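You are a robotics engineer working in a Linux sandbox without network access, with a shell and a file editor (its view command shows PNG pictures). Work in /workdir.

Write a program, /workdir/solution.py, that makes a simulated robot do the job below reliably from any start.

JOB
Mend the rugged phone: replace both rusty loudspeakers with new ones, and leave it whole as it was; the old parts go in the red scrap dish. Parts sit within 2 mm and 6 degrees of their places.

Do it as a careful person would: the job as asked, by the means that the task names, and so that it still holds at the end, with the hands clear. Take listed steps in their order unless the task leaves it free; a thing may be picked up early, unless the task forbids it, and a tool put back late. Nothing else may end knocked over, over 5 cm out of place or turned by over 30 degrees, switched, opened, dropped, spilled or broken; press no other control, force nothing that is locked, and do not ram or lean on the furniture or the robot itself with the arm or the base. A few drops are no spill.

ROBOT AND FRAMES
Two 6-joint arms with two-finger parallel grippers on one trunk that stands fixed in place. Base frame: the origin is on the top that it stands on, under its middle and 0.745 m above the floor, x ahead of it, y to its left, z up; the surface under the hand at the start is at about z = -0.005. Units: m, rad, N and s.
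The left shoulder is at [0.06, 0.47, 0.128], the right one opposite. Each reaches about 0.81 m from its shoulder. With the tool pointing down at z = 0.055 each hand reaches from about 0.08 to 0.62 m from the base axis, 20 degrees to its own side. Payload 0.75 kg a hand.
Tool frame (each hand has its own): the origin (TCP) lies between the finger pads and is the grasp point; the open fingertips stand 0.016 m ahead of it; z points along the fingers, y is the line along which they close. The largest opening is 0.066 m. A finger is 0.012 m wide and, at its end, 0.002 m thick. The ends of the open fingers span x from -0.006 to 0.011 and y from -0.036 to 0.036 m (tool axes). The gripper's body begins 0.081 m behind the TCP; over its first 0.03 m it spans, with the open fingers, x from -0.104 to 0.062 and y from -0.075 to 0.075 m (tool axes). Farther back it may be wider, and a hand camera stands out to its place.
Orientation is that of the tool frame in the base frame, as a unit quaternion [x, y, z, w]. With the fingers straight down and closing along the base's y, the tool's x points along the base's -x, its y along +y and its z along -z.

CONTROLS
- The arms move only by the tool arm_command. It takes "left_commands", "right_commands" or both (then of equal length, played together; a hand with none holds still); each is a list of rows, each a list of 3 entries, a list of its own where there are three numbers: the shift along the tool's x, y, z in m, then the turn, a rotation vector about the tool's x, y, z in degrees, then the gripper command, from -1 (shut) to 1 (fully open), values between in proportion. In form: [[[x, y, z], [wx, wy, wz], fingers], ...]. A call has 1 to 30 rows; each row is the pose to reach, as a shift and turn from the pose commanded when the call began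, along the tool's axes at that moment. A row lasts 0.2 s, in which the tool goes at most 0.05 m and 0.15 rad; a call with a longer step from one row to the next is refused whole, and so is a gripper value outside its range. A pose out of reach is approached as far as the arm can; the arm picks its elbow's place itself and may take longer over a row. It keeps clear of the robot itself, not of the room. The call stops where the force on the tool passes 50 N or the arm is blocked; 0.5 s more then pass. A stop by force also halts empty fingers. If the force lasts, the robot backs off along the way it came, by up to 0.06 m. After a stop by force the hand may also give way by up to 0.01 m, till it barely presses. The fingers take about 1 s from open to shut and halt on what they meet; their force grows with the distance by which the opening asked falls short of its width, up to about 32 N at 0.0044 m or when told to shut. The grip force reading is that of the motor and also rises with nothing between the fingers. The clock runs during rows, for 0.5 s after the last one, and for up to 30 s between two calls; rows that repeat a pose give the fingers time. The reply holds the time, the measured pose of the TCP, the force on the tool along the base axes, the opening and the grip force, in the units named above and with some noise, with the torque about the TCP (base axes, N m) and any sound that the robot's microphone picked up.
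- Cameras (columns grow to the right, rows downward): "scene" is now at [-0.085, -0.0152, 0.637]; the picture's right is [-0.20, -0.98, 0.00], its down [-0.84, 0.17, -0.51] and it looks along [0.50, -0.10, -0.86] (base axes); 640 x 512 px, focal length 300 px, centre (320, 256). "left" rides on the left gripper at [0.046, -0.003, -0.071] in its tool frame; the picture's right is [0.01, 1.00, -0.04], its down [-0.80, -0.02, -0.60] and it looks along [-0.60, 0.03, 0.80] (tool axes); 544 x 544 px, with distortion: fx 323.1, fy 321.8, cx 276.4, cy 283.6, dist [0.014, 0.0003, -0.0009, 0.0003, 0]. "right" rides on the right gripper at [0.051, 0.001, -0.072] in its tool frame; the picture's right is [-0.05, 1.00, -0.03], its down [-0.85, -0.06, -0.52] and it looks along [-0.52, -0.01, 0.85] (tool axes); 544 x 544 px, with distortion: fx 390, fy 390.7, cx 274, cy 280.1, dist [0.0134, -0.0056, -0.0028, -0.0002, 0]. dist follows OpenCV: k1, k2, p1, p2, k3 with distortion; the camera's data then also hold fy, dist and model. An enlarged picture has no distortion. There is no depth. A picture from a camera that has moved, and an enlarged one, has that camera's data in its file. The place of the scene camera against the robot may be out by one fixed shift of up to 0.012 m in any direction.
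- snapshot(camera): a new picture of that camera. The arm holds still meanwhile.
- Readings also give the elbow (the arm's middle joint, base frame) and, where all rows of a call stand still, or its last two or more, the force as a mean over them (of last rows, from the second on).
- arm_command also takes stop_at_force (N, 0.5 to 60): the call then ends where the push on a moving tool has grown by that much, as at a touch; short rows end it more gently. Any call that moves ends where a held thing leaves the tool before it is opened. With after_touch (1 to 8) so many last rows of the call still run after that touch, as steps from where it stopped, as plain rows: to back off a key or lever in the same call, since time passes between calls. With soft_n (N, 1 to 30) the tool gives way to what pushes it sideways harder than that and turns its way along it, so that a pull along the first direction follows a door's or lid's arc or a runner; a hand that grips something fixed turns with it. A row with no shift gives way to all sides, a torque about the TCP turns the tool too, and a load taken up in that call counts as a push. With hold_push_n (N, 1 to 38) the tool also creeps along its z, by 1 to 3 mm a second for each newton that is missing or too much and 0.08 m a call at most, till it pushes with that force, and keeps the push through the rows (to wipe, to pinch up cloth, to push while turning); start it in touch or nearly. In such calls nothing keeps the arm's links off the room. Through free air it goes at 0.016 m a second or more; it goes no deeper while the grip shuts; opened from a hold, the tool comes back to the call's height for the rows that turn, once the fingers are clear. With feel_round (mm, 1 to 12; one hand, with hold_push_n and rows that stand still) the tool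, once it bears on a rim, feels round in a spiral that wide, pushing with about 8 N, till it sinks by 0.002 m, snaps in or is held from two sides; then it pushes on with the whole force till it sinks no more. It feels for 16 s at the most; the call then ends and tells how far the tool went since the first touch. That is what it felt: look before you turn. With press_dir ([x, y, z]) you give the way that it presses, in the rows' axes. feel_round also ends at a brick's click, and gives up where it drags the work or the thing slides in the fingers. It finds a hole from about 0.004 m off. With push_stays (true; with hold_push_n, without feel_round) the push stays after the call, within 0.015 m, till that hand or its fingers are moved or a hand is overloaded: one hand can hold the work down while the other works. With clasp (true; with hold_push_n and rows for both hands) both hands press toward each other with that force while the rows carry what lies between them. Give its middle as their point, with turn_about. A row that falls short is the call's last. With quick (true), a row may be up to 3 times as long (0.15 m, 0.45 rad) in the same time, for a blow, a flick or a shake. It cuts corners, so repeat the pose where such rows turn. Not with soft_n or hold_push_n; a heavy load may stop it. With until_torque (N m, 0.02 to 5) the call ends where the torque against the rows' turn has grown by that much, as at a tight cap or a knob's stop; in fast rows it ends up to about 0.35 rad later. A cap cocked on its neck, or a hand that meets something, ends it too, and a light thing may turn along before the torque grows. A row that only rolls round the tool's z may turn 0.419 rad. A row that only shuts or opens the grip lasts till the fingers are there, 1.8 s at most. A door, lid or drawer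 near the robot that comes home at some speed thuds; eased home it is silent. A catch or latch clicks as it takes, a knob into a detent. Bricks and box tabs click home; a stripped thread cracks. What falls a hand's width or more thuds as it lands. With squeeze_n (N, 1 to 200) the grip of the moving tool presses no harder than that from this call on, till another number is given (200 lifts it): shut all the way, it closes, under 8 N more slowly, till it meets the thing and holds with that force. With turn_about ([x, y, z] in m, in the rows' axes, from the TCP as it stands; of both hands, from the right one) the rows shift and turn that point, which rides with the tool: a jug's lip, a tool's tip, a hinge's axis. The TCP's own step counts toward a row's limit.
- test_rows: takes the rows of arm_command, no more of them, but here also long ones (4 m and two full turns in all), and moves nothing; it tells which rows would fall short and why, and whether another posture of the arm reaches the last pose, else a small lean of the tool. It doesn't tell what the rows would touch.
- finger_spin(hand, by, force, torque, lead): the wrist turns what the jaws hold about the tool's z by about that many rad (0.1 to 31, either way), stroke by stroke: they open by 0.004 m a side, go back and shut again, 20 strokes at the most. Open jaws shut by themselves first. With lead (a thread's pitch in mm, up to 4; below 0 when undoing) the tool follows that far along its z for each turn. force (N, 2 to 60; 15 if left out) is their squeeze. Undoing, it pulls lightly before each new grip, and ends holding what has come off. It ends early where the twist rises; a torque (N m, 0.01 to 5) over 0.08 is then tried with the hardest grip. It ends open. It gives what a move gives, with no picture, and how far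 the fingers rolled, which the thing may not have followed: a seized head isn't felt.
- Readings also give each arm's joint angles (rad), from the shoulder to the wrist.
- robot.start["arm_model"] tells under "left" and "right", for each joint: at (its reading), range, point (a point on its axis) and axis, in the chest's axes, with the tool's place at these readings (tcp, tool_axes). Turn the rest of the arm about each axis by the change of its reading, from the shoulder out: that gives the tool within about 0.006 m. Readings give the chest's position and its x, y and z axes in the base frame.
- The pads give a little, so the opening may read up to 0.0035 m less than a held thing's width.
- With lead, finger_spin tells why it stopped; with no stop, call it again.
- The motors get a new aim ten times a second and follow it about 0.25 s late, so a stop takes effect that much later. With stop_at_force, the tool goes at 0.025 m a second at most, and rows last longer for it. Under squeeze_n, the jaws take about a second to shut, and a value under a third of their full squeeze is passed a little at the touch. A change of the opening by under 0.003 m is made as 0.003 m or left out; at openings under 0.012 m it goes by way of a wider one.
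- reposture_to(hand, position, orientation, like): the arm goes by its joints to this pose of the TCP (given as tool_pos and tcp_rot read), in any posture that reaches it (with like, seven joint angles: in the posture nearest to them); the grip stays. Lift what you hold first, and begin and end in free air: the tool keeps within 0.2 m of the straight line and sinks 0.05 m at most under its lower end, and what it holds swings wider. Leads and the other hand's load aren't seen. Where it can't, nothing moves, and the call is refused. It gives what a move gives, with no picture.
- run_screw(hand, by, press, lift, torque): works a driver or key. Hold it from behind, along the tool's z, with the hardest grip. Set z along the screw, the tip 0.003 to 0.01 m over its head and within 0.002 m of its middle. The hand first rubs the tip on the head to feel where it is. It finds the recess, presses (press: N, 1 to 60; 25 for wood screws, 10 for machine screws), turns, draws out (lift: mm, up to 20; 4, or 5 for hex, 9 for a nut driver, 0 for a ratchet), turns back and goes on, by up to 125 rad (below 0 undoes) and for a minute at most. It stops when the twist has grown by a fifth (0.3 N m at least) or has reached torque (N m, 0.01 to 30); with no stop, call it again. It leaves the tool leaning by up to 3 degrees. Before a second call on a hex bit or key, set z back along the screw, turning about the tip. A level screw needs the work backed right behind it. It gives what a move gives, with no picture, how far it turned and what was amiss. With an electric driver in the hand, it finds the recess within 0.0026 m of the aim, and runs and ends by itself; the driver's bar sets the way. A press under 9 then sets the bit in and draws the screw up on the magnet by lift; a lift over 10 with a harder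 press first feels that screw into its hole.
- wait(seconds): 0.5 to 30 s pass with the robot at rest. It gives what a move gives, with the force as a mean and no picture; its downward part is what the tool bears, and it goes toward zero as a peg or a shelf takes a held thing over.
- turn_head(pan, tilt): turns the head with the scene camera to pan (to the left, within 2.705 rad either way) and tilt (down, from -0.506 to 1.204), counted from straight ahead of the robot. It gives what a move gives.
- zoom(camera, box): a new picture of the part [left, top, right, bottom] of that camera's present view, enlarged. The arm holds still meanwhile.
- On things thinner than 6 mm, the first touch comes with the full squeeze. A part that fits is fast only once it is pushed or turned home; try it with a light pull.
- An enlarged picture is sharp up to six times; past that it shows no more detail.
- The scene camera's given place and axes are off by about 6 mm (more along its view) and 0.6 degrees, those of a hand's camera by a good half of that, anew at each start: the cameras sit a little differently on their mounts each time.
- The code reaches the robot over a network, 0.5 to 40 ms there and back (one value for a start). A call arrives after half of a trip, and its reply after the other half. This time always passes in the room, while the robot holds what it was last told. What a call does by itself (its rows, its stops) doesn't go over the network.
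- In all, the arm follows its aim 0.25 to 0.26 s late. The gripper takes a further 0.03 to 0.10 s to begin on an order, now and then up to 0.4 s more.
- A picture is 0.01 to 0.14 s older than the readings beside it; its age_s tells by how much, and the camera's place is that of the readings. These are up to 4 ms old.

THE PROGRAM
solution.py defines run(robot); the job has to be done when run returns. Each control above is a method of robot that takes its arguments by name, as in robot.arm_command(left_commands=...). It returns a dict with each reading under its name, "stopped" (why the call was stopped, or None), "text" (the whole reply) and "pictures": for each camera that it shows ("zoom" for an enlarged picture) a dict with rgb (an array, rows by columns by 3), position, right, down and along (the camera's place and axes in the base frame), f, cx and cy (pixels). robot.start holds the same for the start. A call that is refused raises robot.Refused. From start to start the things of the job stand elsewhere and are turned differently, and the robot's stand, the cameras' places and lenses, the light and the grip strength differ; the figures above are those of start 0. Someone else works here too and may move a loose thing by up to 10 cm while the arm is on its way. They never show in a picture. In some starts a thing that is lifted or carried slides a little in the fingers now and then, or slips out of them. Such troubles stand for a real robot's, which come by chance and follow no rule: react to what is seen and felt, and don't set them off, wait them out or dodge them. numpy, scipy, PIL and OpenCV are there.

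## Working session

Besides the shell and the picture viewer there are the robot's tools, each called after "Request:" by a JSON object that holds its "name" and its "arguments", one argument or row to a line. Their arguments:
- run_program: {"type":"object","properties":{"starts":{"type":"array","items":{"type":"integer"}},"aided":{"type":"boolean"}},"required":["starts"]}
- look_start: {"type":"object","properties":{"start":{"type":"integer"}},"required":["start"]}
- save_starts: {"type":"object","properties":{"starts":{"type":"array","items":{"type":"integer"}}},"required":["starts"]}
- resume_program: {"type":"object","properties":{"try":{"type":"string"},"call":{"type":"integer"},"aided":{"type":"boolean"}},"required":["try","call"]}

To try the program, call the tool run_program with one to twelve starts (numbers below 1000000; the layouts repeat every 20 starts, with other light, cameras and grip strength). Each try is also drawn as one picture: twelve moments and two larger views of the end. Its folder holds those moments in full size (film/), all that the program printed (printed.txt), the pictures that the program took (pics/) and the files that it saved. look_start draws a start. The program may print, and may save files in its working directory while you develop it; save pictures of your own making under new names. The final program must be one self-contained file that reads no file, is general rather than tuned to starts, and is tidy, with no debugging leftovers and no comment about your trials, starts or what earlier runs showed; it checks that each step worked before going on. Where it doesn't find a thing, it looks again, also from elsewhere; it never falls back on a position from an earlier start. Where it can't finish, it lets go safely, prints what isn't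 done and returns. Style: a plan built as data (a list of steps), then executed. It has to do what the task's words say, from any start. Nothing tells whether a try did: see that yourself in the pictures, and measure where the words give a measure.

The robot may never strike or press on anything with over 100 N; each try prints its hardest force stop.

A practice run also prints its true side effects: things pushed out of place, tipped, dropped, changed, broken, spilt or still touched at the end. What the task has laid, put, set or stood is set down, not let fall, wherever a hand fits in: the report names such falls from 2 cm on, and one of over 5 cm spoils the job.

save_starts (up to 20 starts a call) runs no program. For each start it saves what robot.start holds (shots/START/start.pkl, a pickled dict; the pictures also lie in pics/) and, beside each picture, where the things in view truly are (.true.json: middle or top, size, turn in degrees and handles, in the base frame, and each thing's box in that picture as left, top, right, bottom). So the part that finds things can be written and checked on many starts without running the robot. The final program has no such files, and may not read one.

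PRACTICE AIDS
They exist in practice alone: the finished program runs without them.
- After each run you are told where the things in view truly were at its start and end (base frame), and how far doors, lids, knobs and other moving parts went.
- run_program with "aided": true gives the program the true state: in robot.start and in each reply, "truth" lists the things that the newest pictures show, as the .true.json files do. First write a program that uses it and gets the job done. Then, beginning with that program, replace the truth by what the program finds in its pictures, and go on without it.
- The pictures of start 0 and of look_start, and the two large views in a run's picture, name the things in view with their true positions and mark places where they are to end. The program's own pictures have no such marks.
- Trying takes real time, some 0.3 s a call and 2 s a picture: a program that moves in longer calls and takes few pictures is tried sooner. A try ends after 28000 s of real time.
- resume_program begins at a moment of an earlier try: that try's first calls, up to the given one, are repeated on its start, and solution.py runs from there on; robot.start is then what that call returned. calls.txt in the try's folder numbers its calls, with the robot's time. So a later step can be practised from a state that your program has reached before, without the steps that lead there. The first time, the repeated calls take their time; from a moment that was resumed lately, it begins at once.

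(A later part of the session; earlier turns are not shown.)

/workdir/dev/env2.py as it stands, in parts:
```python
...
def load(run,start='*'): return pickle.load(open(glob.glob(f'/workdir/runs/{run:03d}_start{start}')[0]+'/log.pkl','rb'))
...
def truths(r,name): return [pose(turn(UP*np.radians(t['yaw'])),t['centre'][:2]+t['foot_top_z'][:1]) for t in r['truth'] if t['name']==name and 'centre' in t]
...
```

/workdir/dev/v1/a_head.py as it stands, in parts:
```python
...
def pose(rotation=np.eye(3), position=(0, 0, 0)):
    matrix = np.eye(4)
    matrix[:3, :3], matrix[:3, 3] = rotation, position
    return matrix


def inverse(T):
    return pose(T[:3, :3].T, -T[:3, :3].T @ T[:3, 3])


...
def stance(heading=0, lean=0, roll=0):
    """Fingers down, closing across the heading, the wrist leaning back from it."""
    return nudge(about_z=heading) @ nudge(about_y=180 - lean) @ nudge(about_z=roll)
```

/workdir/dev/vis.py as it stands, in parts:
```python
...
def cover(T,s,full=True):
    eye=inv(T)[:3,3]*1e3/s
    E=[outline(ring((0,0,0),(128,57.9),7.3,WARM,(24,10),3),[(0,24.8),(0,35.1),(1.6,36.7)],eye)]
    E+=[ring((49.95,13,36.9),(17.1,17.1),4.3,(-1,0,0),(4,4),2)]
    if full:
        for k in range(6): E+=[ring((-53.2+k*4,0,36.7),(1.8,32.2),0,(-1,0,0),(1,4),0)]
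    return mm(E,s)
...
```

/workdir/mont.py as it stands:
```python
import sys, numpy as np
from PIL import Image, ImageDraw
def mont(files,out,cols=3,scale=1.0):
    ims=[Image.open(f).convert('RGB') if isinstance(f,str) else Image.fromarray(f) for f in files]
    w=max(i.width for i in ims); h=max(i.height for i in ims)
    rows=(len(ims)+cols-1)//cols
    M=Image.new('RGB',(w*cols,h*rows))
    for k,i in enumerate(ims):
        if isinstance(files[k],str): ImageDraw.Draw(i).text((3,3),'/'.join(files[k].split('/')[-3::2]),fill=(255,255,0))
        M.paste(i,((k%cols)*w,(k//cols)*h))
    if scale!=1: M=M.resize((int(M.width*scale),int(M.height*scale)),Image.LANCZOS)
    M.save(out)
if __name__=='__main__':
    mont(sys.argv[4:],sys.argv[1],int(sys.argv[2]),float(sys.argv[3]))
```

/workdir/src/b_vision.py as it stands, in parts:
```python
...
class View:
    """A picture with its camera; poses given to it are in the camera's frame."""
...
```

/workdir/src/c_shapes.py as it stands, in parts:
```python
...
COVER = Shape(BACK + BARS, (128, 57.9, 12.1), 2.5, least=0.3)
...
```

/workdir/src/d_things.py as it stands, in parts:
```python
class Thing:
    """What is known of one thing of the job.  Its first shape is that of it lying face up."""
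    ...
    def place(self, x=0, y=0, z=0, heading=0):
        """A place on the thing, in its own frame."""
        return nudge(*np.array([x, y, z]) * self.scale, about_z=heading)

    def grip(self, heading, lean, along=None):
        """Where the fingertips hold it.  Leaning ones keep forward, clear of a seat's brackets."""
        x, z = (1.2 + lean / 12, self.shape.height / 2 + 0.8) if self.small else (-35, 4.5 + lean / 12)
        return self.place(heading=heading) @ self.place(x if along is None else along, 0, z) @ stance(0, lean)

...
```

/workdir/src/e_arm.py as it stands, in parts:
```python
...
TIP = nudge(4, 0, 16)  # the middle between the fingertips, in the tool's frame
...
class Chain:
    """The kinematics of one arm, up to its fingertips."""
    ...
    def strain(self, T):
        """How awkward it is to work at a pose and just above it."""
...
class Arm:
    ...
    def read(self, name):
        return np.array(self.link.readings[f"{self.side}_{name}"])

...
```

```bash
cd /workdir && for s in 7 10 12; do echo "#### $s"; W=130 ./tr 35 $s close_phone | head -42; done; echo "#### 6"; W=130 ./tr 35 6 open_phone | head -40; cat ov.py rv.py dev/env2.py
```

```text
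#### 7
395 == close_phone
397 m138 scene COVER 1.0 [-4.3 1. 6.2 -0.2 0.2 0 ]
399 m139 scene PHONE 0.93 [2.3 -8.8 12.8 -0.2 -0.5 -0.1]
399 - pick_up left cover 0 0
402 m140 left COVER 1.0 [1.6 -10.7 -2.5 0.5 0 -3.4]
404 m141 left COVER 1.0 [0.5 -0.3 -0.2 -0.2 0 0 ]
405 settle 0 [1. -1. 2.] [ 0.1 0 -0.3]
406 m142 left COVER 1.0 [-0.1 0.2 0 0.1 0 0 ]
408 settle 1 [-0.2 0.5 -0.5] [-0.3 0 -0.3]
409 m143 left COVER 1.0 [0 0.7 -0.8 0.3 0 0 ]
410 grasp w 0.0551 of 56.1 hold [-0.2 -0.1 -0.3 0.1 0 -0.3] head 0 lean 0 q [0.8 0.2 2.1 0 0.9 1.5]
412 m144 left COVER 1.0 [0.4 -0.2 0.9 -0.3 -0.1 -0.1]
416 m145 left COVER 1.0 [0 0 0 0 0 0.]
416 m146 left PHONE 0.25 [-2.6 18.2 -1.2 -1.3 0.4 0.8]
416 SETBACK the phone is not where it was
418 == close_phone
423 m147 scene PHONE 0.89 [2.3 -8.7 11.9 -0.3 -0.4 0 ]
426 m148 left COVER 0.99 [0 0 0 -0.1 0 0 ]
426 m149 left PHONE 0.25 [24.3 46.5 1.7 3.5 -2.9 -17.5]
426 SETBACK the phone is not where it was
428 == close_phone
433 m150 scene PHONE 0.9 [2.3 -8.7 11.9 -0.3 -0.4 0 ]
436 m151 left COVER 1.0 [0 0 0 0.1 0 0 ]
436 m152 left PHONE 0.26 [25.7 54.8 -4. -1.1 1.7 -15.3]
436 SETBACK the phone is not where it was
438 == close_phone
443 m153 scene PHONE 0.91 [2.2 -8.6 11.8 -0.2 -0.4 0 ]
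446 m154 left COVER 1.0 [0 0 0 0 0 0.]
446 m155 left PHONE 0.25 [12.1 63.5 -11.6 1.3 0.7 -28.1]
446 SETBACK the phone is not where it was
448 == close_phone
453 m156 scene PHONE 0.92 [2.3 -8.7 11.8 -0.3 -0.4 0 ]
456 m157 left COVER 0.99 [0 0 0 0 0 0.]
456 m158 left PHONE 0.26 [-4.7 35.5 -8.8 2.3 -2.4 -17.2]
456 SETBACK the phone is not where it was
458 == close_phone
463 m159 scene PHONE 0.91 [2.4 -8.9 12.1 -0.2 -0.5 0 ]
466 m160 left COVER 1.0 [0 0 0 0.1 0 0 ]
466 m161 left PHONE 0.22 [-1.7 36.1 -6.8 -0.9 0.1 -22. ]
466 SETBACK the phone is not where it was
468 == close_phone
473 m162 scene PHONE 0.89 [2.2 -8.6 11.8 -0.2 -0.4 0 ]
#### 10
424 == close_phone
426 m138 scene COVER 1.0 [8. -9.5 16.9 6.7 -2.6 0.1]
428 m139 scene PHONE 0.82 [8.1 -8. 16. -0.3 -0.3 -0.1]
428 - pick_up left cover 0 0
431 m140 left COVER 1.0 [2.8 -11.3 1.4 5.8 -2.5 -2.9]
433 m141 left COVER 1.0 [2.6 -1. 0.2 0.4 -0.3 -0.5]
434 settle 0 [0.1 0.4 0.7] [-0.1 -0.1 0.1]
435 m142 left COVER 1.0 [0.7 0.1 0.5 -0.1 0 0.1]
437 settle 1 [0 -0.1 0.3] [0.1 0 0.3]
438 m143 left COVER 1.0 [1.2 0 0.3 0 -0.1 -0.2]
444 settle 6 [-0.1 -0.1 0.2] [0.1 -0.3 -0.1]
445 m144 left COVER 1.0 [-0.4 -0.4 -0.1 -0.1 0.1 0.1]
446 grasp w 0.0605 of 61.2 hold [-0.5 0.4 -0.2 6.3 2.4 0.2] head 0 lean 0 q [0.7 0 2.3 -0.1 0.8 -1. ]
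448 m145 left COVER 1.0 [0.7 0.9 0.1 0.3 -0.2 0.4]
452 m146 left COVER 1.0 [0 0 0 -0.1 0 0 ]
452 m147 left PHONE 0.49 [1.8 -8.4 -4.4 -0.7 -0.1 -2.2]
452 SETBACK the phone is not where it was
454 == close_phone
460 m148 scene PHONE 0.82 [8.4 -8.1 9. -0.3 -0.4 0 ]
464 m149 left COVER 1.0 [-0.1 -0.4 -1.4 -2.2 0.9 -0.2]
464 m150 left PHONE 0.52 [2.1 -8.1 -3. -0.8 -1. -2.2]
464 SETBACK the phone is not where it was
466 == close_phone
471 m151 scene PHONE 0.82 [7.3 -7.1 7.4 -0.1 -0.1 0.1]
475 m152 left COVER 1.0 [-0.6 -0.5 -2.3 -2.1 3.8 -0.3]
475 m153 left PHONE 0.45 [2. -7.9 -3.8 -0.7 0 -2.3]
475 SETBACK the phone is not where it was
477 == close_phone
482 m154 scene PHONE 0.81 [6.6 -6.5 6. 0 0.1 0.1]
486 m155 left COVER 1.0 [0 0 0 0 0 0.]
486 m156 left PHONE 0.31 [0 -6.4 -5.6 -1.6 1.1 -0.1]
486 SETBACK the phone is not where it was
488 == close_phone
494 m157 scene PHONE 0.82 [8.7 -8.6 9.4 -0.3 -0.4 -0.2]
498 m158 left COVER 1.0 [0 0 0 0 0 -0.]
498 m159 left PHONE 0.45 [2.5 -8.3 -3.3 -0.7 -1.1 -1.9]
498 SETBACK the phone is not where it was
500 == close_phone
505 m160 scene PHONE 0.82 [6.7 -6.6 6.4 -0.1 0 0.2]
509 m161 left COVER 1.0 [0 0 0 0 0 0.]
509 m162 left PHONE 0.42 [2.9 -8.8 -3.1 -1. -1.1 -2. ]
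509 SETBACK the phone is not where it was
#### 12
421 == close_phone
423 m126 scene COVER 1.0 [-12.6 4.9 -16. 0.6 0 0 ]
425 m127 scene PHONE 0.81 [-2.3 5.6 -8.6 -0.1 -0.7 0 ]
425 - pick_up right cover 180 8
428 m128 right COVER 1.0 [5.5 4.7 -9.1 -1. 0.4 -4.4]
430 m129 right COVER 1.0 [-1. 1. 0.2 0.2 0 0 ]
431 settle 0 [-0.6 -0.1 0.1] [0.3 0.2 0 ]
432 m130 right COVER 1.0 [-0.6 0.3 0.2 -0.1 0 -0.2]
435 settle 2 [0.5 0 0.5] [0 0 0.2]
436 m131 right COVER 1.0 [0 0.4 -0.1 0.1 0 0.1]
437 grasp w 0.0598 of 60.8 hold [-0.5 0.7 -0.5 -0.1 0 0.3] head 180 lean 8 q [0.7 0 2.4 -0.2 0.7 1.1]
439 m132 right COVER 1.0 [-0.2 -0.4 0.2 0.1 0 -0.2]
443 m133 right COVER 1.0 [0.1 0 0.1 0 0 0 ]
443 m134 right PHONE 0.69 [4.7 -1.2 9.6 -0.4 0 -4.3]
443 - insert right 
445 m135 right COVER 1.0 [0 0 0 0 0 -0.]
445 m136 right PHONE 0.52 [-6.7 0.4 -2.3 0.6 -1.8 0.2]
445 SETBACK the phone is not where it was
447 == close_phone
452 m137 scene PHONE 0.8 [-7.5 6.2 -6.4 -0.1 -0.7 4.3]
455 m138 right COVER 1.0 [0 0 0 0 0 -0.]
455 m139 right PHONE 0.68 [5.3 -1.6 -0.7 -0.1 -0.9 -3.9]
455 - insert right 
457 m140 right COVER 1.0 [0 0 0 0 0 -0.]
457 m141 right PHONE 0.55 [-7.6 0.8 -0.9 0.1 -0.6 -0.2]
457 SETBACK the phone is not where it was
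459 == close_phone
464 m142 scene PHONE 0.8 [-7.9 6.5 -5.2 -0.1 -0.8 3.9]
467 m143 right COVER 1.0 [0.1 0 0 0 0 0 ]
467 m144 right PHONE 0.71 [5.6 -1.7 -1.5 -0.1 -1.1 -3.8]
467 - insert right 
469 m145 right COVER 1.0 [0 0 0.1 0 -0.1 0 ]
469 m146 right PHONE 0.55 [-7.2 0.8 -1.3 0.2 -0.8 0 ]
469 SETBACK the phone is not where it was
471 == close_phone
476 m147 scene PHONE 0.79 [-8.4 6.8 -4.1 -0.1 -0.7 3.8]
479 m148 right COVER 1.0 [0 0 -0.1 0 0 0 ]
479 m149 right PHONE 0.73 [6.3 -1.7 -1.8 0 -1.2 -3.9]
479 - insert right 
481 m150 right COVER 1.0 [0 0 0.1 0 0 0 ]
481 m151 right PHONE 0.52 [-6.1 0 -3.6 -0.4 -2.4 0.1]
481 SETBACK the phone is not where it was
#### 6
14 == open_phone
16 m8 scene COVER 1.0 [-0.1 0 -0.1 0.3 -0.2 -0.1]
16 resize 0.9902
19 m9 left COVER 1.0 [10.5 -10.2 -10.3 1.8 0.3 -2.8]
21 m10 left COVER 1.0 [1.9 -0.6 1.3 0.2 -0.2 -0.4]
24 settle 2 [-0.8 0.9 -0.3] [-0.4 -0.2 0 ]
25 m11 left COVER 1.0 [0 -0.3 0.2 0 0 0 ]
28 settle 2 [-0.4 -0.3 0.7] [0 -0.1 0 ]
29 m12 left COVER 1.0 [-0.2 -0.4 0.3 -0.1 0 -0.1]
30 grasp w 0.0549 of 57.3 hold [0.1 0 -0.6 0 -0.1 -0.1] head 180 lean 30 q [ 1.1 0.5 1.6 -0.3 1.5 2.8]
34 pull False 49.2/-5 49.2/-4 50.5/-7 49.6/0
34 - pin right 360
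34 SETBACK a pose is out of reach
38 == open_phone
43 m13 scene COVER 1.0 [1.3 -0.2 -9.4 0.1 -0.1 0.1]
43 resize 0.9912
46 m14 left COVER 1.0 [10.4 -10.5 -1.4 0.1 0.2 -3.1]
48 m15 left COVER 1.0 [1.3 -0.2 1. -0.1 0 -0.2]
50 settle 1 [0.5 -0.4 -0.1] [ 0 -0.1 -0.1]
51 m16 left COVER 1.0 [0.6 -0.3 0.2 0 -0.1 0 ]
53 settle 1 [0.2 -0.3 -0.5] [-0.1 0.1 0.2]
54 m17 left COVER 1.0 [0 -0.7 0.3 0 -0.1 -0.1]
55 grasp w 0.0549 of 57.4 hold [0.7 -0.8 0.5 -0.1 0 0 ] head 180 lean 30 q [ 1.1 0.5 1.6 -0.3 1.5 2.8]
59 pull False 47.4/-1 47.5/-5 47.5/-6 47.4/-1
59 - pin right 360
59 SETBACK a pose is out of reach
63 == open_phone
68 m18 scene COVER 1.0 [-0.1 0 -10.1 0.1 -0.1 0 ]
68 resize 0.991
71 m19 left COVER 1.0 [10.9 -10.2 -1.1 0.1 0.3 -3.2]
73 m20 left COVER 1.0 [0.9 -0.4 1. 0 -0.1 -0.1]
74 settle 0 [0.1 -0.1 1.4] [ 0.1 0.1 -0.2]
75 m21 left COVER 1.0 [0.3 -0.4 0.1 0 0 -0.1]
76 settle 0 [-0.2 0.3 0.1] [-0.1 0.1 -0.1]
77 m22 left COVER 1.0 [0 -0.6 0 -0.1 -0.1 -0.1]
78 grasp w 0.0549 of 57.4 hold [-0.3 -0.3 0 -0.1 0 -0.3] head 180 lean 30 q [1.1 0.5 1.6 -0.3 1.5 2.8]
82 pull False 47.6/-8 47.5/-6 47.5/-6 47.6/-2
82 - pin right 360
82 SETBACK a pose is out of reach
86 == open_phone
exec(open('/workdir/dev/env2.py').read())
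ims=[]
for a in sys.argv[1:]:
    run,st,ks=a.split(':'); L=load(int(run),st); M=meas(int(run),st)
    for k in map(int,ks.split(',')):
        m=M[k]; v,t=mview(L,m); T=inverse(v.pose)@m['T']; sm=t.shape.half[0]<20 and v.focal[0]<500
        im=overlay(v,T,t.shape.edges(T,t.scale,True),3 if sm else 1,500 if sm else None); cv2.putText(im,f'{st}:{k}',(5,25),0,.8,(255,255,0),2); ims.append(im)
mont(ims,'tmp/a.png',3 if len(ims)!=4 else 2,.9)
# rv.py RUN:START:m,m ... : overlays of re-done measurements
exec(open('/workdir/dev/env2.py').read())
ims=[]
for a in sys.argv[1:]:
    run,st,ks=a.split(':'); L=load(int(run),st); M=meas(int(run),st)
    for k in map(int,ks.split(',')):
        m=M[k]; v,t=mview(L,m); T,q=t.measure(v,m['guess'],m['span'],*m['a'][:1],**{k:v for k,v in m['kw'].items() if k!='doubt'}); print(k,q,T[:3,3],T[2,2]); T=inverse(v.pose)@T; sm=t.shape.half[0]<20
        im=overlay(v,T,t.shape.edges(T,t.scale,True),2 if sm else 1,500 if sm else None); cv2.putText(im,f'{st}:{k} {q:.2f}',(5,25),0,.8,(255,255,0),2); ims.append(im)
mont(ims,'tmp/a.png',3 if len(ims)!=4 else 2,.8)
import sys,glob,json,pickle,os,time; sys.path[:0]=['/workdir']
for f in sorted(glob.glob('/workdir/src/[a-y]_*.py')): exec(compile(open(f).read(),f,'exec'))
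from mont import mont
np.set_printoptions(precision=2,suppress=True,linewidth=200)
def load(run,start='*'): return pickle.load(open(glob.glob(f'/workdir/runs/{run:03d}_start{start}')[0]+'/log.pkl','rb'))
def pic(L,i):
    p=list(L[i][2]['pictures'].values())[0]
    return p if 'rgb' in p else {**p,'rgb':cv2.imdecode(p['jpg'],1)[...,::-1].copy()}
def meas(run,start='*'): return pickle.load(open(glob.glob(f'/workdir/runs/{run:03d}_start{start}')[0]+'/meas.pkl','rb'))
def mview(L,m):
    v=view(L,m['idx']); v.pose=m['cam']; v.clear=np.unpackbits(m['clear']).reshape(v.clear.shape); t=mthing(m['shape']); t.scale=m['scale']; return v,t
def view(L,i):
    v=View(pic(L,i)); v.rgb=pic(L,i)['rgb']; return v
if os.path.exists('/workdir/tmp/a.png'): os.remove('/workdir/tmp/a.png')
def lastr(L,i):
    while 'left_tool_pos' not in L[i][2]: i-=1
    return L[i][2]
def truths(r,name): return [pose(turn(UP*np.radians(t['yaw'])),t['centre'][:2]+t['foot_top_z'][:1]) for t in r['truth'] if t['name']==name and 'centre' in t]
def overlay(v,T,E,k=2,crop=None,col=(0,255,0)):
    im=cv2.resize((255*(v.rgb/255.)**.7).astype(np.uint8),None,fx=k,fy=k,interpolation=cv2.INTER_CUBIC)
    uv,n,off,c=v.trace(T,E,2); sh=v.shows(uv)
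    for p,o,cc in zip((uv[sh]+.5)*k-.5,off[sh],c[sh]):
        cv2.circle(im,(int(p[0]*8),int(p[1]*8)),10,col if abs(o)<1 and cc>4 else (255,0,255),-1,cv2.LINE_AA,3)
    if crop:
        c=np.clip(((uv[sh].min(0)+uv[sh].max(0))/2*k).astype(int)-crop//2,0,None) if sh.any() else (0,0); im=im[c[1]:c[1]+crop,c[0]:c[0]+crop]
    return np.ascontiguousarray(im)
OPEN_PHONE=PHONE
def mthing(n):
    k=int(n[-1]) if n[-1].isdigit() else 0; n=n.rstrip('0123')
    t=Thing('x',globals()[n],*{'NEW':toppled(BLACK,DARK),'RUSTY':toppled((130,72,40),BROWN)}.get(n,[])); t.shape=t.shapes[k]; return t
```

```bash
cd /workdir && python3 ov.py 35:7:146,149 35:10:147,156 35:12:134,136
```

```text
(no output)
```

View /workdir/tmp/a.png

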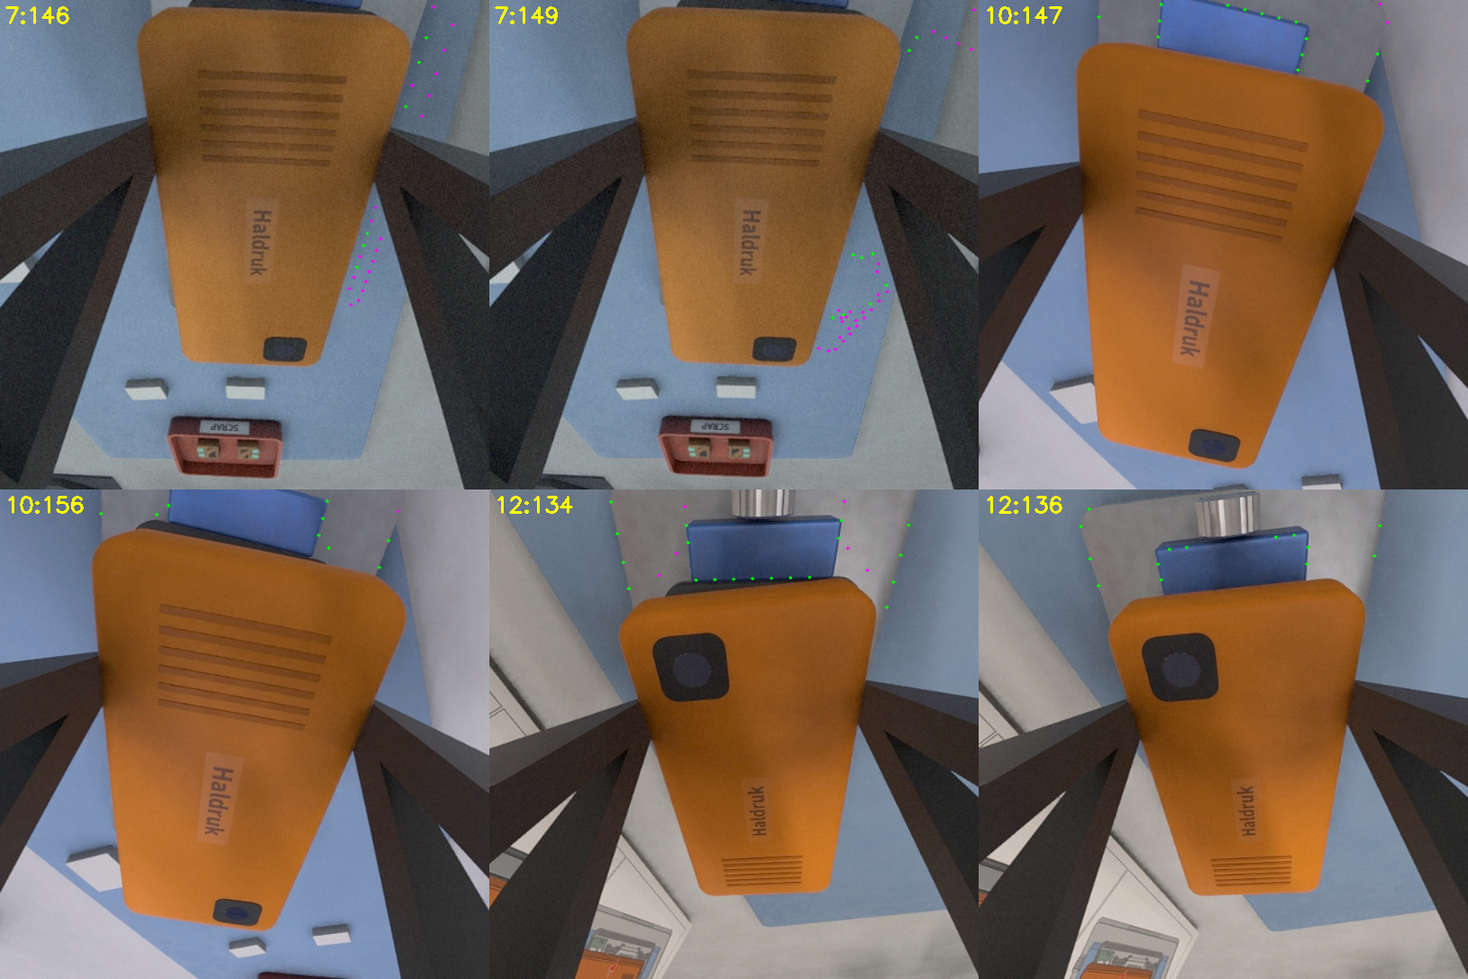

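```bash
cd /workdir && cat > tmp/fov.py <<'E'
exec(open('/workdir/dev/env2.py').read())
out=[]
for d in sorted(glob.glob('shots/*'),key=lambda s:int(s.split('/')[1])):
    s=pickle.load(open(d+'/start.pkl','rb'))
    row=[]
    for side in ('left','right'):
        p=s['pictures'][side]; v=View(p)
        T=pose(Rotation.from_quat(s[side+'_tcp_rot']).as_matrix(),s[side+'_tool_pos'])@TIP
        C=inverse(T)@v.pose
        ray=C[:3,:3]@np.array([0,(4-v.centre[1])/v.focal[1],1]); 
        hit=C[:3,3]+ray*(0.010-C[2,3])/ray[2]
        row+=[*C[:3,3]*1e3,v.focal[0],np.degrees(np.arctan2(-C[0,2],C[2,2])),hit[0]*1e3]; out.append(hit[0]*1e3)
    print(d,np.round(row), s['pictures']['scene']['f'], s['pictures']['left']['rgb'].shape)
print(np.sort(np.round(out)))
E
python3 tmp/fov.py
```

```text
shots/0 [ 42.  -2. -89. 323.  37.  50.  47.   0. -88. 390.  32.  53.] 300.0 (544, 544, 3)
shots/1 [ 43.  -1. -89. 383.  34.  41.  49.   7. -88. 397.  35.  45.] 261.1 (544, 544, 3)
shots/2 [ 51.   2. -88. 354.  34.  55.  49.  -2. -86. 388.  33.  50.] 250.6 (544, 544, 3)
shots/3 [ 43.  -8. -85. 361.  35.  45.  48.   1. -86. 363.  34.  52.] 302.2 (544, 544, 3)
shots/4 [ 44.   1. -91. 380.  34.  48.  47.   4. -86. 396.  38.  39.] 249.0 (544, 544, 3)
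shots/5 [ 41.  -2. -88. 342.  35.  44.  54.  -3. -89. 384.  35.  55.] 267.4 (544, 544, 3)
shots/6 [ 46.   3. -88. 366.  36.  44.  53.   3. -89. 386.  35.  53.] 257.5 (544, 544, 3)
shots/7 [ 43.   1. -86. 394.  40.  31.  42.   1. -84. 317.  38.  44.] 332.7 (544, 544, 3)
shots/8 [ 51.   3. -90. 368.  36.  48.  49.   4. -89. 329.  36.  52.] 245.5 (544, 544, 3)
shots/9 [ 52.  -8. -88. 361.  39.  47.  48.  -1. -86. 372.  32.  55.] 322.2 (544, 544, 3)
shots/10 [ 43.   2. -86. 392.  34.  44.  41.   5. -85. 340.  33.  48.] 303.9 (544, 544, 3)
shots/11 [ 51.   3. -90. 338.  32.  62.  46.  -4. -84. 360.  31.  53.] 289.2 (544, 544, 3)
shots/12 [ 52.  -2. -91. 391.  33.  56.  44.   2. -88. 356.  30.  56.] 285.3 (544, 544, 3)
shots/13 [ 46.  -6. -87. 394.  37.  43.  43.  -1. -87. 380.  38.  40.] 277.1 (544, 544, 3)
shots/14 [ 43.  -3. -86. 335.  33.  56.  49.   0. -89. 388.  38.  44.] 247.6 (544, 544, 3)
shots/15 [ 42.  -2. -89. 340.  38.  41.  49.   1. -84. 338.  36.  54.] 291.3 (544, 544, 3)
shots/16 [ 44.  -5. -86. 400.  40.  32.  50.   3. -90. 379.  33.  54.] 256.0 (544, 544, 3)
shots/17 [ 46.   1. -86. 401.  37.  41.  41.   3. -85. 313.  37.  46.] 300.0 (544, 544, 3)
shots/18 [ 49.  -0. -90. 409.  34.  48.  50.   7. -85. 386.  38.  48.] 276.0 (544, 544, 3)
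shots/19 [ 50.   2. -89. 415.  34.  45.  47.   7. -88. 392.  37.  44.] 246.8 (544, 544, 3)
[31. 32. 39. 40. 41. 41. 41. 43. 44. 44. 44. 44. 44. 44. 45. 45. 45. 46. 47. 48. 48. 48. 48. 48. 50. 50. 52. 52. 53. 53. 53. 54. 54. 55. 55. 55. 56. 56. 56. 62.]
```

View /workdir/runs/035_start10/film.png

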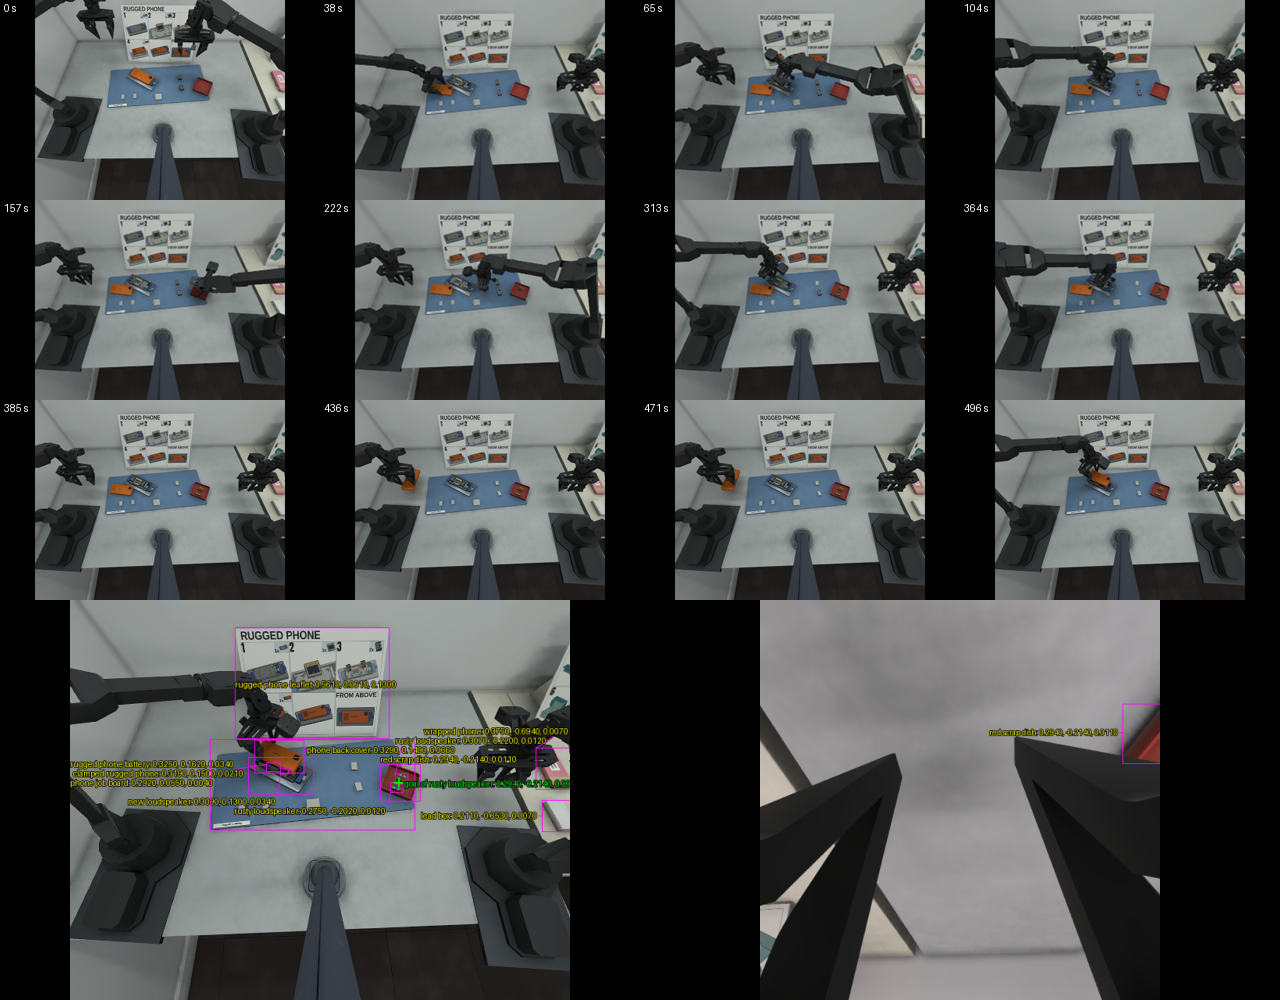

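```bash
cd /workdir
W=150 ./tr 35 10 | grep -B7 SETBACK | head -40; echo; W=150 ./tr 35 12 | grep -B22 "does not sit right"; for s in 8 11; do W=150 ./tr 35 $s | grep -B3 "does not sit right"; done; grep -h " pull " runs/03[245]*/trace.txt | grep True | cut -c1-200
```

```text
46 == scrap 1
48 m28 scene PHONE 0.82 [6.7 -6.6 13.4 -0.2 0.1 0 ]
49 m29 scene DISH 0.96 [0 -0.1 0 -0.7 0 0 ]
50 m30 scene RUSTY 1.0 [6.1 -6.1 12.3 0 0.6 0.1]
51 m31 scene RUSTY 1.0 [-7.8 7.9 15.8 0.7 -1. 0.2]
51 - pick_up right rusty loudspeaker 0 32
53 m32 right RUSTY 0.28 [5.5 4.5 2.8 24.8 -19.9 8.8]
53 SETBACK the rusty loudspeaker is not where it was
55 == scrap 1
58 m33 scene PHONE 0.83 [7. -6.9 13.8 -0.2 0 0 ]
59 m34 scene DISH 0.96 [0 0.1 -0.1 -0.7 0 0 ]
60 m35 scene RUSTY 1.0 [7. -5.9 11.4 0.2 0.5 -0.1]
61 m36 scene RUSTY 1.0 [-8.7 9.4 7.9 1. -0.9 0.2]
61 - pick_up right rusty loudspeaker 0 32
63 m37 right RUSTY 0.31 [4. 5.8 15.9 34.9 -22.5 10.8]
63 SETBACK the rusty loudspeaker is not where it was
--
93 m45 left RUSTY 0.9 [-0.4 0 0 0 0 -0.1]
105 settle 12 [1.2 -0.2 2. ] [ 0.1 -0.1 -0.1]
107 m46 left RUSTY 0.92 [0.3 -0.1 0.4 0.2 0.1 0 ]
119 settle 12 [0.5 -1.2 1.8] [ 0.1 -0.3 -0.1]
121 m47 left RUSTY 0.9 [0 0 -0.4 0 -0.2 0 ]
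133 settle 12 [1. -1.1 1.5] [0 -0.5 0.1]
135 m48 left RUSTY 0.92 [-0.1 0.1 -0.2 -0.1 0.1 0 ]
135 SETBACK the hand does not come to rest at the rusty loudspeaker
--
438 m143 left COVER 1.0 [1.2 0 0.3 0 -0.1 -0.2]
444 settle 6 [-0.1 -0.1 0.2] [0.1 -0.3 -0.1]
445 m144 left COVER 1.0 [-0.4 -0.4 -0.1 -0.1 0.1 0.1]
446 grasp w 0.0605 of 61.2 hold [-0.5 0.4 -0.2 6.3 2.4 0.2] head 0 lean 0 q [0.7 0 2.3 -0.1 0.8 -1. ]
448 m145 left COVER 1.0 [0.7 0.9 0.1 0.3 -0.2 0.4]
452 m146 left COVER 1.0 [0 0 0 -0.1 0 0 ]
452 m147 left PHONE 0.49 [1.8 -8.4 -4.4 -0.7 -0.1 -2.2]
452 SETBACK the phone is not where it was
454 == close_phone
460 m148 scene PHONE 0.82 [8.4 -8.1 9. -0.3 -0.4 0 ]
464 m149 left COVER 1.0 [-0.1 -0.4 -1.4 -2.2 0.9 -0.2]
464 m150 left PHONE 0.52 [2.1 -8.1 -3. -0.8 -1. -2.2]
464 SETBACK the phone is not where it was
466 == close_phone

314 grasp w 0.0302 of 31.5 hold [0.3 0.5 0.9 -0.1 0.2 0 ] head 180 lean 8 q [ 1.3 0.7 1.2 -0.1 1.2 1.4]
316 m92 left NEW 1.0 [0.1 -0.6 -1.7 -0.3 -0.2 0 ]
320 m93 left NEW 0.98 [-0.1 0 -0.1 -0.1 0.2 0 ]
320 m94 left PHONE 1.0 [0.8 -0.3 1.6 0.2 0.5 -2.1]
320 - insert left 
322 m95 left NEW 0.98 [0 0 0 0.1 0.3 -0.1]
322 m96 left PHONE 0.95 [0.1 0 -0.1 0.1 0 0 ]
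335 settle 12 [-0.5 0.4 -0.8] [0.1 0 0 ]
336 m97 left NEW 1.0 [0 0 0 0 -0.1 0 ]
336 m98 left PHONE 0.92 [0 -0.4 0.4 0 -0.1 0 ]
339 lower 47.1/2 46.9/2 46.3/7
340 m99 left NEW 0.88 [0 0 0 0.2 0.2 0 ]
340 m100 left PHONE 0.95 [-0.2 0.1 -0.1 0.1 0 0 ]
340 seat_error [0.1 0 0 0 0.2 0.1]
342 - press_home left new loudspeaker 14
346 settle 1 [-0.6 -0.1 -1.5] [0.1 0.1 0.2]
347 m101 left NEW 0.84 [-0.3 0.1 -0.3 0.3 0.6 0 ]
352 lower 53.2/2 50.8/2 49.2/5 49.2/7
354 press 49.0/8 48.8/15
358 m102 left NEW 0.83 [-1.1 -0.3 -0.1 -1.1 4.5 -0.1]
358 m103 left PHONE 0.96 [0.5 0.4 -0.1 0 0 -0.1]
358 seat_error [-0.8 0.2 -0.2 -0.7 5.4 0.1]
358 SETBACK the new loudspeaker does not sit right
449 m132 left COVER 1.0 [0 0.4 -1. 0 0 0.1]
449 m133 left PHONE 1.0 [-2.2 -0.3 0.3 -0.1 -0.1 0.1]
449 seat_error [1.6 0 -0.2 -0.2 -0.1 -0.2]
449 SETBACK the cover does not sit right
505 m157 left COVER 1.0 [-0.6 0.1 -1.3 -0.2 0 -0.2]
505 m158 left PHONE 0.92 [-38.3 -0.6 0.1 -1.4 -0.2 0 ]
505 seat_error [38.4 -0.7 -0.2 1. 0 0 ]
505 SETBACK the cover does not sit right
59    pull True 46.1/-6 46.1/-8 51.6/-3
66    pull True 51.6/-5 51.6/-4 51.6/-6 51.6/-9 51.7/-9 51.7/-12 51.7/-11 51.9/-15 64.6/-9
37    pull True 
30    pull True 
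45    pull True 50.3/-2
36    pull True 43.0/-8 54.0/-2
123    pull True 52.3/-3 52.2/-4 52.3/-6 52.3/-8 62.0/-6
30    pull True 46.6/-3
30    pull True 49.5/-4 51.9/-2
39    pull True 42.6/-8 42.6/-6 42.6/-11
29    pull True 48.9/-2
60    pull True 48.5/-4 48.5/-6 56.7/-4
50    pull True 47.2/-4 47.2/-6 57.2/-3
30    pull True 51.1/-3
53    pull True 53.6/-3 53.6/-9 56.6/-3
46    pull True 46.5/-4 55.1/-3
```

```bash
cd /workdir && cat > tmp/pin.py <<'E'
exec(open('/workdir/dev/env2.py').read())
for n in range(20):
    s=pickle.load(open(f'shots/{n}/start.pkl','rb'))
    tr=json.load(open(glob.glob(f'shots/{n}/pics/*scene.true.json')[0]))
    tr=tr if isinstance(tr,list) else tr['things']
    C=truths({'truth':tr},'phone back cover')
    if not C: print(n,'no cover'); continue
    C=C[0]; cover=Thing('c',COVER)
    ch=[Chain(s['arm_model'][k],s['chest position']) for k in ('left','right')]
    row=[]
    for a,h in ((0,0),(1,180)):
        row+=[ch[a].strain(C@cover.grip(h,l,x)) for l,x in ((30,15),(24,5),(16,-10))]
        row+=[ch[1-a].strain(C@cover.place(heading=h+180)@cover.place(-71,0,-1.5)@stance(0,30,-45))]
    print(n,C[:2,3],np.round(np.degrees(np.arctan2(C[1,0],C[0,0]))),np.round(row,1))
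E
python3 tmp/pin.py
```

```text
0 [0.23 0.09] -114.0 [0.8 0.5 0.3 0.7 0.7 0.4 0.2 0.7]
1 [0.35 0.02] -104.0 [0.7 0.5 0.2 0.9 0.7 0.4 0.2 0.7]
2 [0.25 0.1 ] -88.0 [0.7 0.4 0.2 0.9 0.7 0.4 0.9 inf]
3 [0.26 0.11] -71.0 [inf 0.4 0.2 1.4 1.3 2.  inf inf]
4 [0.3  0.11] -105.0 [0.8 0.5 0.3 0.8 0.8 1.3 3.1 0.7]
5 [0.34 0.06] -109.0 [0.8 0.5 0.3 0.8 0.7 0.4 0.3 0.7]
6 [0.27 0.16] -86.0 [inf 0.4 0.2 0.9 inf inf inf inf]
7 [0.36 0.06] -98.0 [0.7 0.5 0.2 0.9 0.7 0.5 1.  0.7]
8 [0.27 0.1 ] -99.0 [0.7 0.5 0.2 0.8 0.7 0.5 1.4 0.7]
9 [0.26 0.13] -89.0 [inf 0.4 0.2 0.9 1.5 2.6 inf inf]
10 [0.32 0.15] -116.0 [0.9 0.7 0.4 0.7 inf inf inf 0.7]
11 [ 0.4  -0.01] -74.0 [0.7 0.4 0.2 2.  0.8 0.5 0.4 0.7]
12 [0.35 0.03] -110.0 [0.8 0.5 0.3 0.8 0.7 0.4 0.2 0.7]
13 [0.29 0.14] -53.0 [inf 0.4 0.2 inf inf inf inf inf]
14 [0.35 0.01] -89.0 [0.7 0.4 0.2 1.2 0.7 0.4 0.2 0.7]
15 [0.24 0.16] -106.0 [0.8 0.5 0.3 0.7 3.7 inf inf 0.7]
16 [0.36 0.08] -84.0 [0.7 0.4 0.2 1.2 1.5 2.5 inf 0.7]
17 [0.28 0.07] -75.0 [0.7 0.4 0.2 1.4 0.7 0.5 0.3 inf]
18 [0.29 0.12] -99.0 [0.7 0.5 0.2 0.8 1.7 3.  inf 0.7]
19 [0.35 0.09] -93.0 [0.7 0.5 0.2 1.  1.5 2.6 inf 0.7]
```

```bash
cd /workdir && W=150 ./tr 35 10 "^65 " | head -50; python3 ov.py 35:10:32,45,48 35:12:101,102 35:11:158
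```

```text
65 == scrap 1
68 m38 scene PHONE 0.82 [6.7 -6.5 13.3 -0.2 0.1 0 ]
69 m39 scene DISH 0.96 [0 0 0 -0.7 0 0 ]
70 m40 scene RUSTY 1.0 [7.1 -6. 11.6 0.2 0.5 0 ]
71 m41 scene RUSTY 1.0 [-7.8 8.3 6.1 0.7 -1. -0.1]
71 - pick_up left rusty loudspeaker 270 0
73 m42 left RUSTY 0.98 [-3.5 8.1 7.6 1.2 -0.2 -2.7]
76 m43 left RUSTY 0.92 [-1.4 0.5 0 -0.6 0.1 -0.1]
77 settle 0 [-0.3 0.4 -0.1] [-0.1 0.3 0.1]
78 m44 left RUSTY 0.92 [-1.1 0.3 0 -0.1 -0.1 -0.2]
91 settle 12 [0.9 -0.3 2. ] [ 0 -0.2 0.1]
93 m45 left RUSTY 0.9 [-0.4 0 0 0 0 -0.1]
105 settle 12 [1.2 -0.2 2. ] [ 0.1 -0.1 -0.1]
107 m46 left RUSTY 0.92 [0.3 -0.1 0.4 0.2 0.1 0 ]
119 settle 12 [0.5 -1.2 1.8] [ 0.1 -0.3 -0.1]
121 m47 left RUSTY 0.9 [0 0 -0.4 0 -0.2 0 ]
133 settle 12 [1. -1.1 1.5] [0 -0.5 0.1]
135 m48 left RUSTY 0.92 [-0.1 0.1 -0.2 -0.1 0.1 0 ]
135 SETBACK the hand does not come to rest at the rusty loudspeaker
137 == scrap 1
141 m49 scene PHONE 0.82 [7.5 -7.4 14.8 -0.1 -0.1 -0.1]
142 m50 scene DISH 0.96 [0 0 0 -0.7 0 0 ]
143 m51 scene RUSTY 1.0 [7.2 -6.1 11.8 0.1 0.4 0 ]
144 m52 scene RUSTY 1.0 [-1.8 -0.5 11.8 0.7 -1.1 3.1]
144 - pick_up right rusty loudspeaker 0 32
146 m53 right RUSTY 0.93 [-18.7 4.3 -6.4 4. 1.1 -2.2]
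149 m54 right RUSTY 0.98 [1.3 -2. -0.2 0.2 1.1 -0.3]
150 settle 0 [1. 0.9 -0.3] [0 -0.2 -0.2]
151 m55 right RUSTY 0.82 [1. -0.7 0.4 -0.1 0.3 0 ]
158 settle 6 [-0.5 0.4 -0.7] [-0.2 -0.1 0.1]
159 m56 right RUSTY 0.88 [0.1 -0.9 0 0 0 0 ]
165 settle 6 [0.3 -0.6 0 ] [ 0.2 0 -0.1]
166 m57 right RUSTY 0.8 [0.1 0.3 0.2 0 0 -0.1]
167 grasp w 0.0304 of 31.7 hold [0.6 -0.8 -0.1 0.2 0 -0.2] head 0 lean 32 q [1.2 0.8 1.1 0 0.8 0.1]
169 m58 right RUSTY 0.88 [-0.5 -0.9 -0.4 0.1 0.4 0.1]
173 m59 right RUSTY 0.88 [0.2 0 -2. -0.2 -0.7 0 ]
173 m60 right DISH 1.0 [11.5 -7.5 -3.8 1. 0.9 -4.5]
182 lower 39.4/2 37.3/3 35.6/2 33.9/1 31.9/3 29.7/2 29.4/7 29.3/12
185 == scrap 1
189 m61 scene PHONE 0.82 [8.3 -8.1 16.2 -0.3 -0.3 -0.1]
190 m62 scene DISH 0.96 [-12.1 6.8 -0.8 -0.7 0 4.6]
191 m63 scene RUSTY 1.0 [7.3 -6.2 11.9 0.1 0.5 0 ]
192 m64 scene RUSTY 1.0 [-5.1 12.3 10.9 0 -1. 4.8]
192 == scrap 2
194 m65 scene PHONE 0.82 [7.8 -7.6 15.6 -0.2 -0.2 0 ]
195 m66 scene DISH 0.96 [0 0.2 -0.2 -0.7 0 0 ]
196 m67 scene RUSTY 1.0 [7.2 -6.1 11.9 0.1 0.4 0 ]
197 m68 scene RUSTY 1.0 [-11.1 1.7 14.8 0.1 -1.3 0.1]
197 - pick_up left rusty loudspeaker 0 0
201 m69 left RUSTY 0.91 [4.2 -7.5 0.1 0.6 -1.8 -2.5]
```

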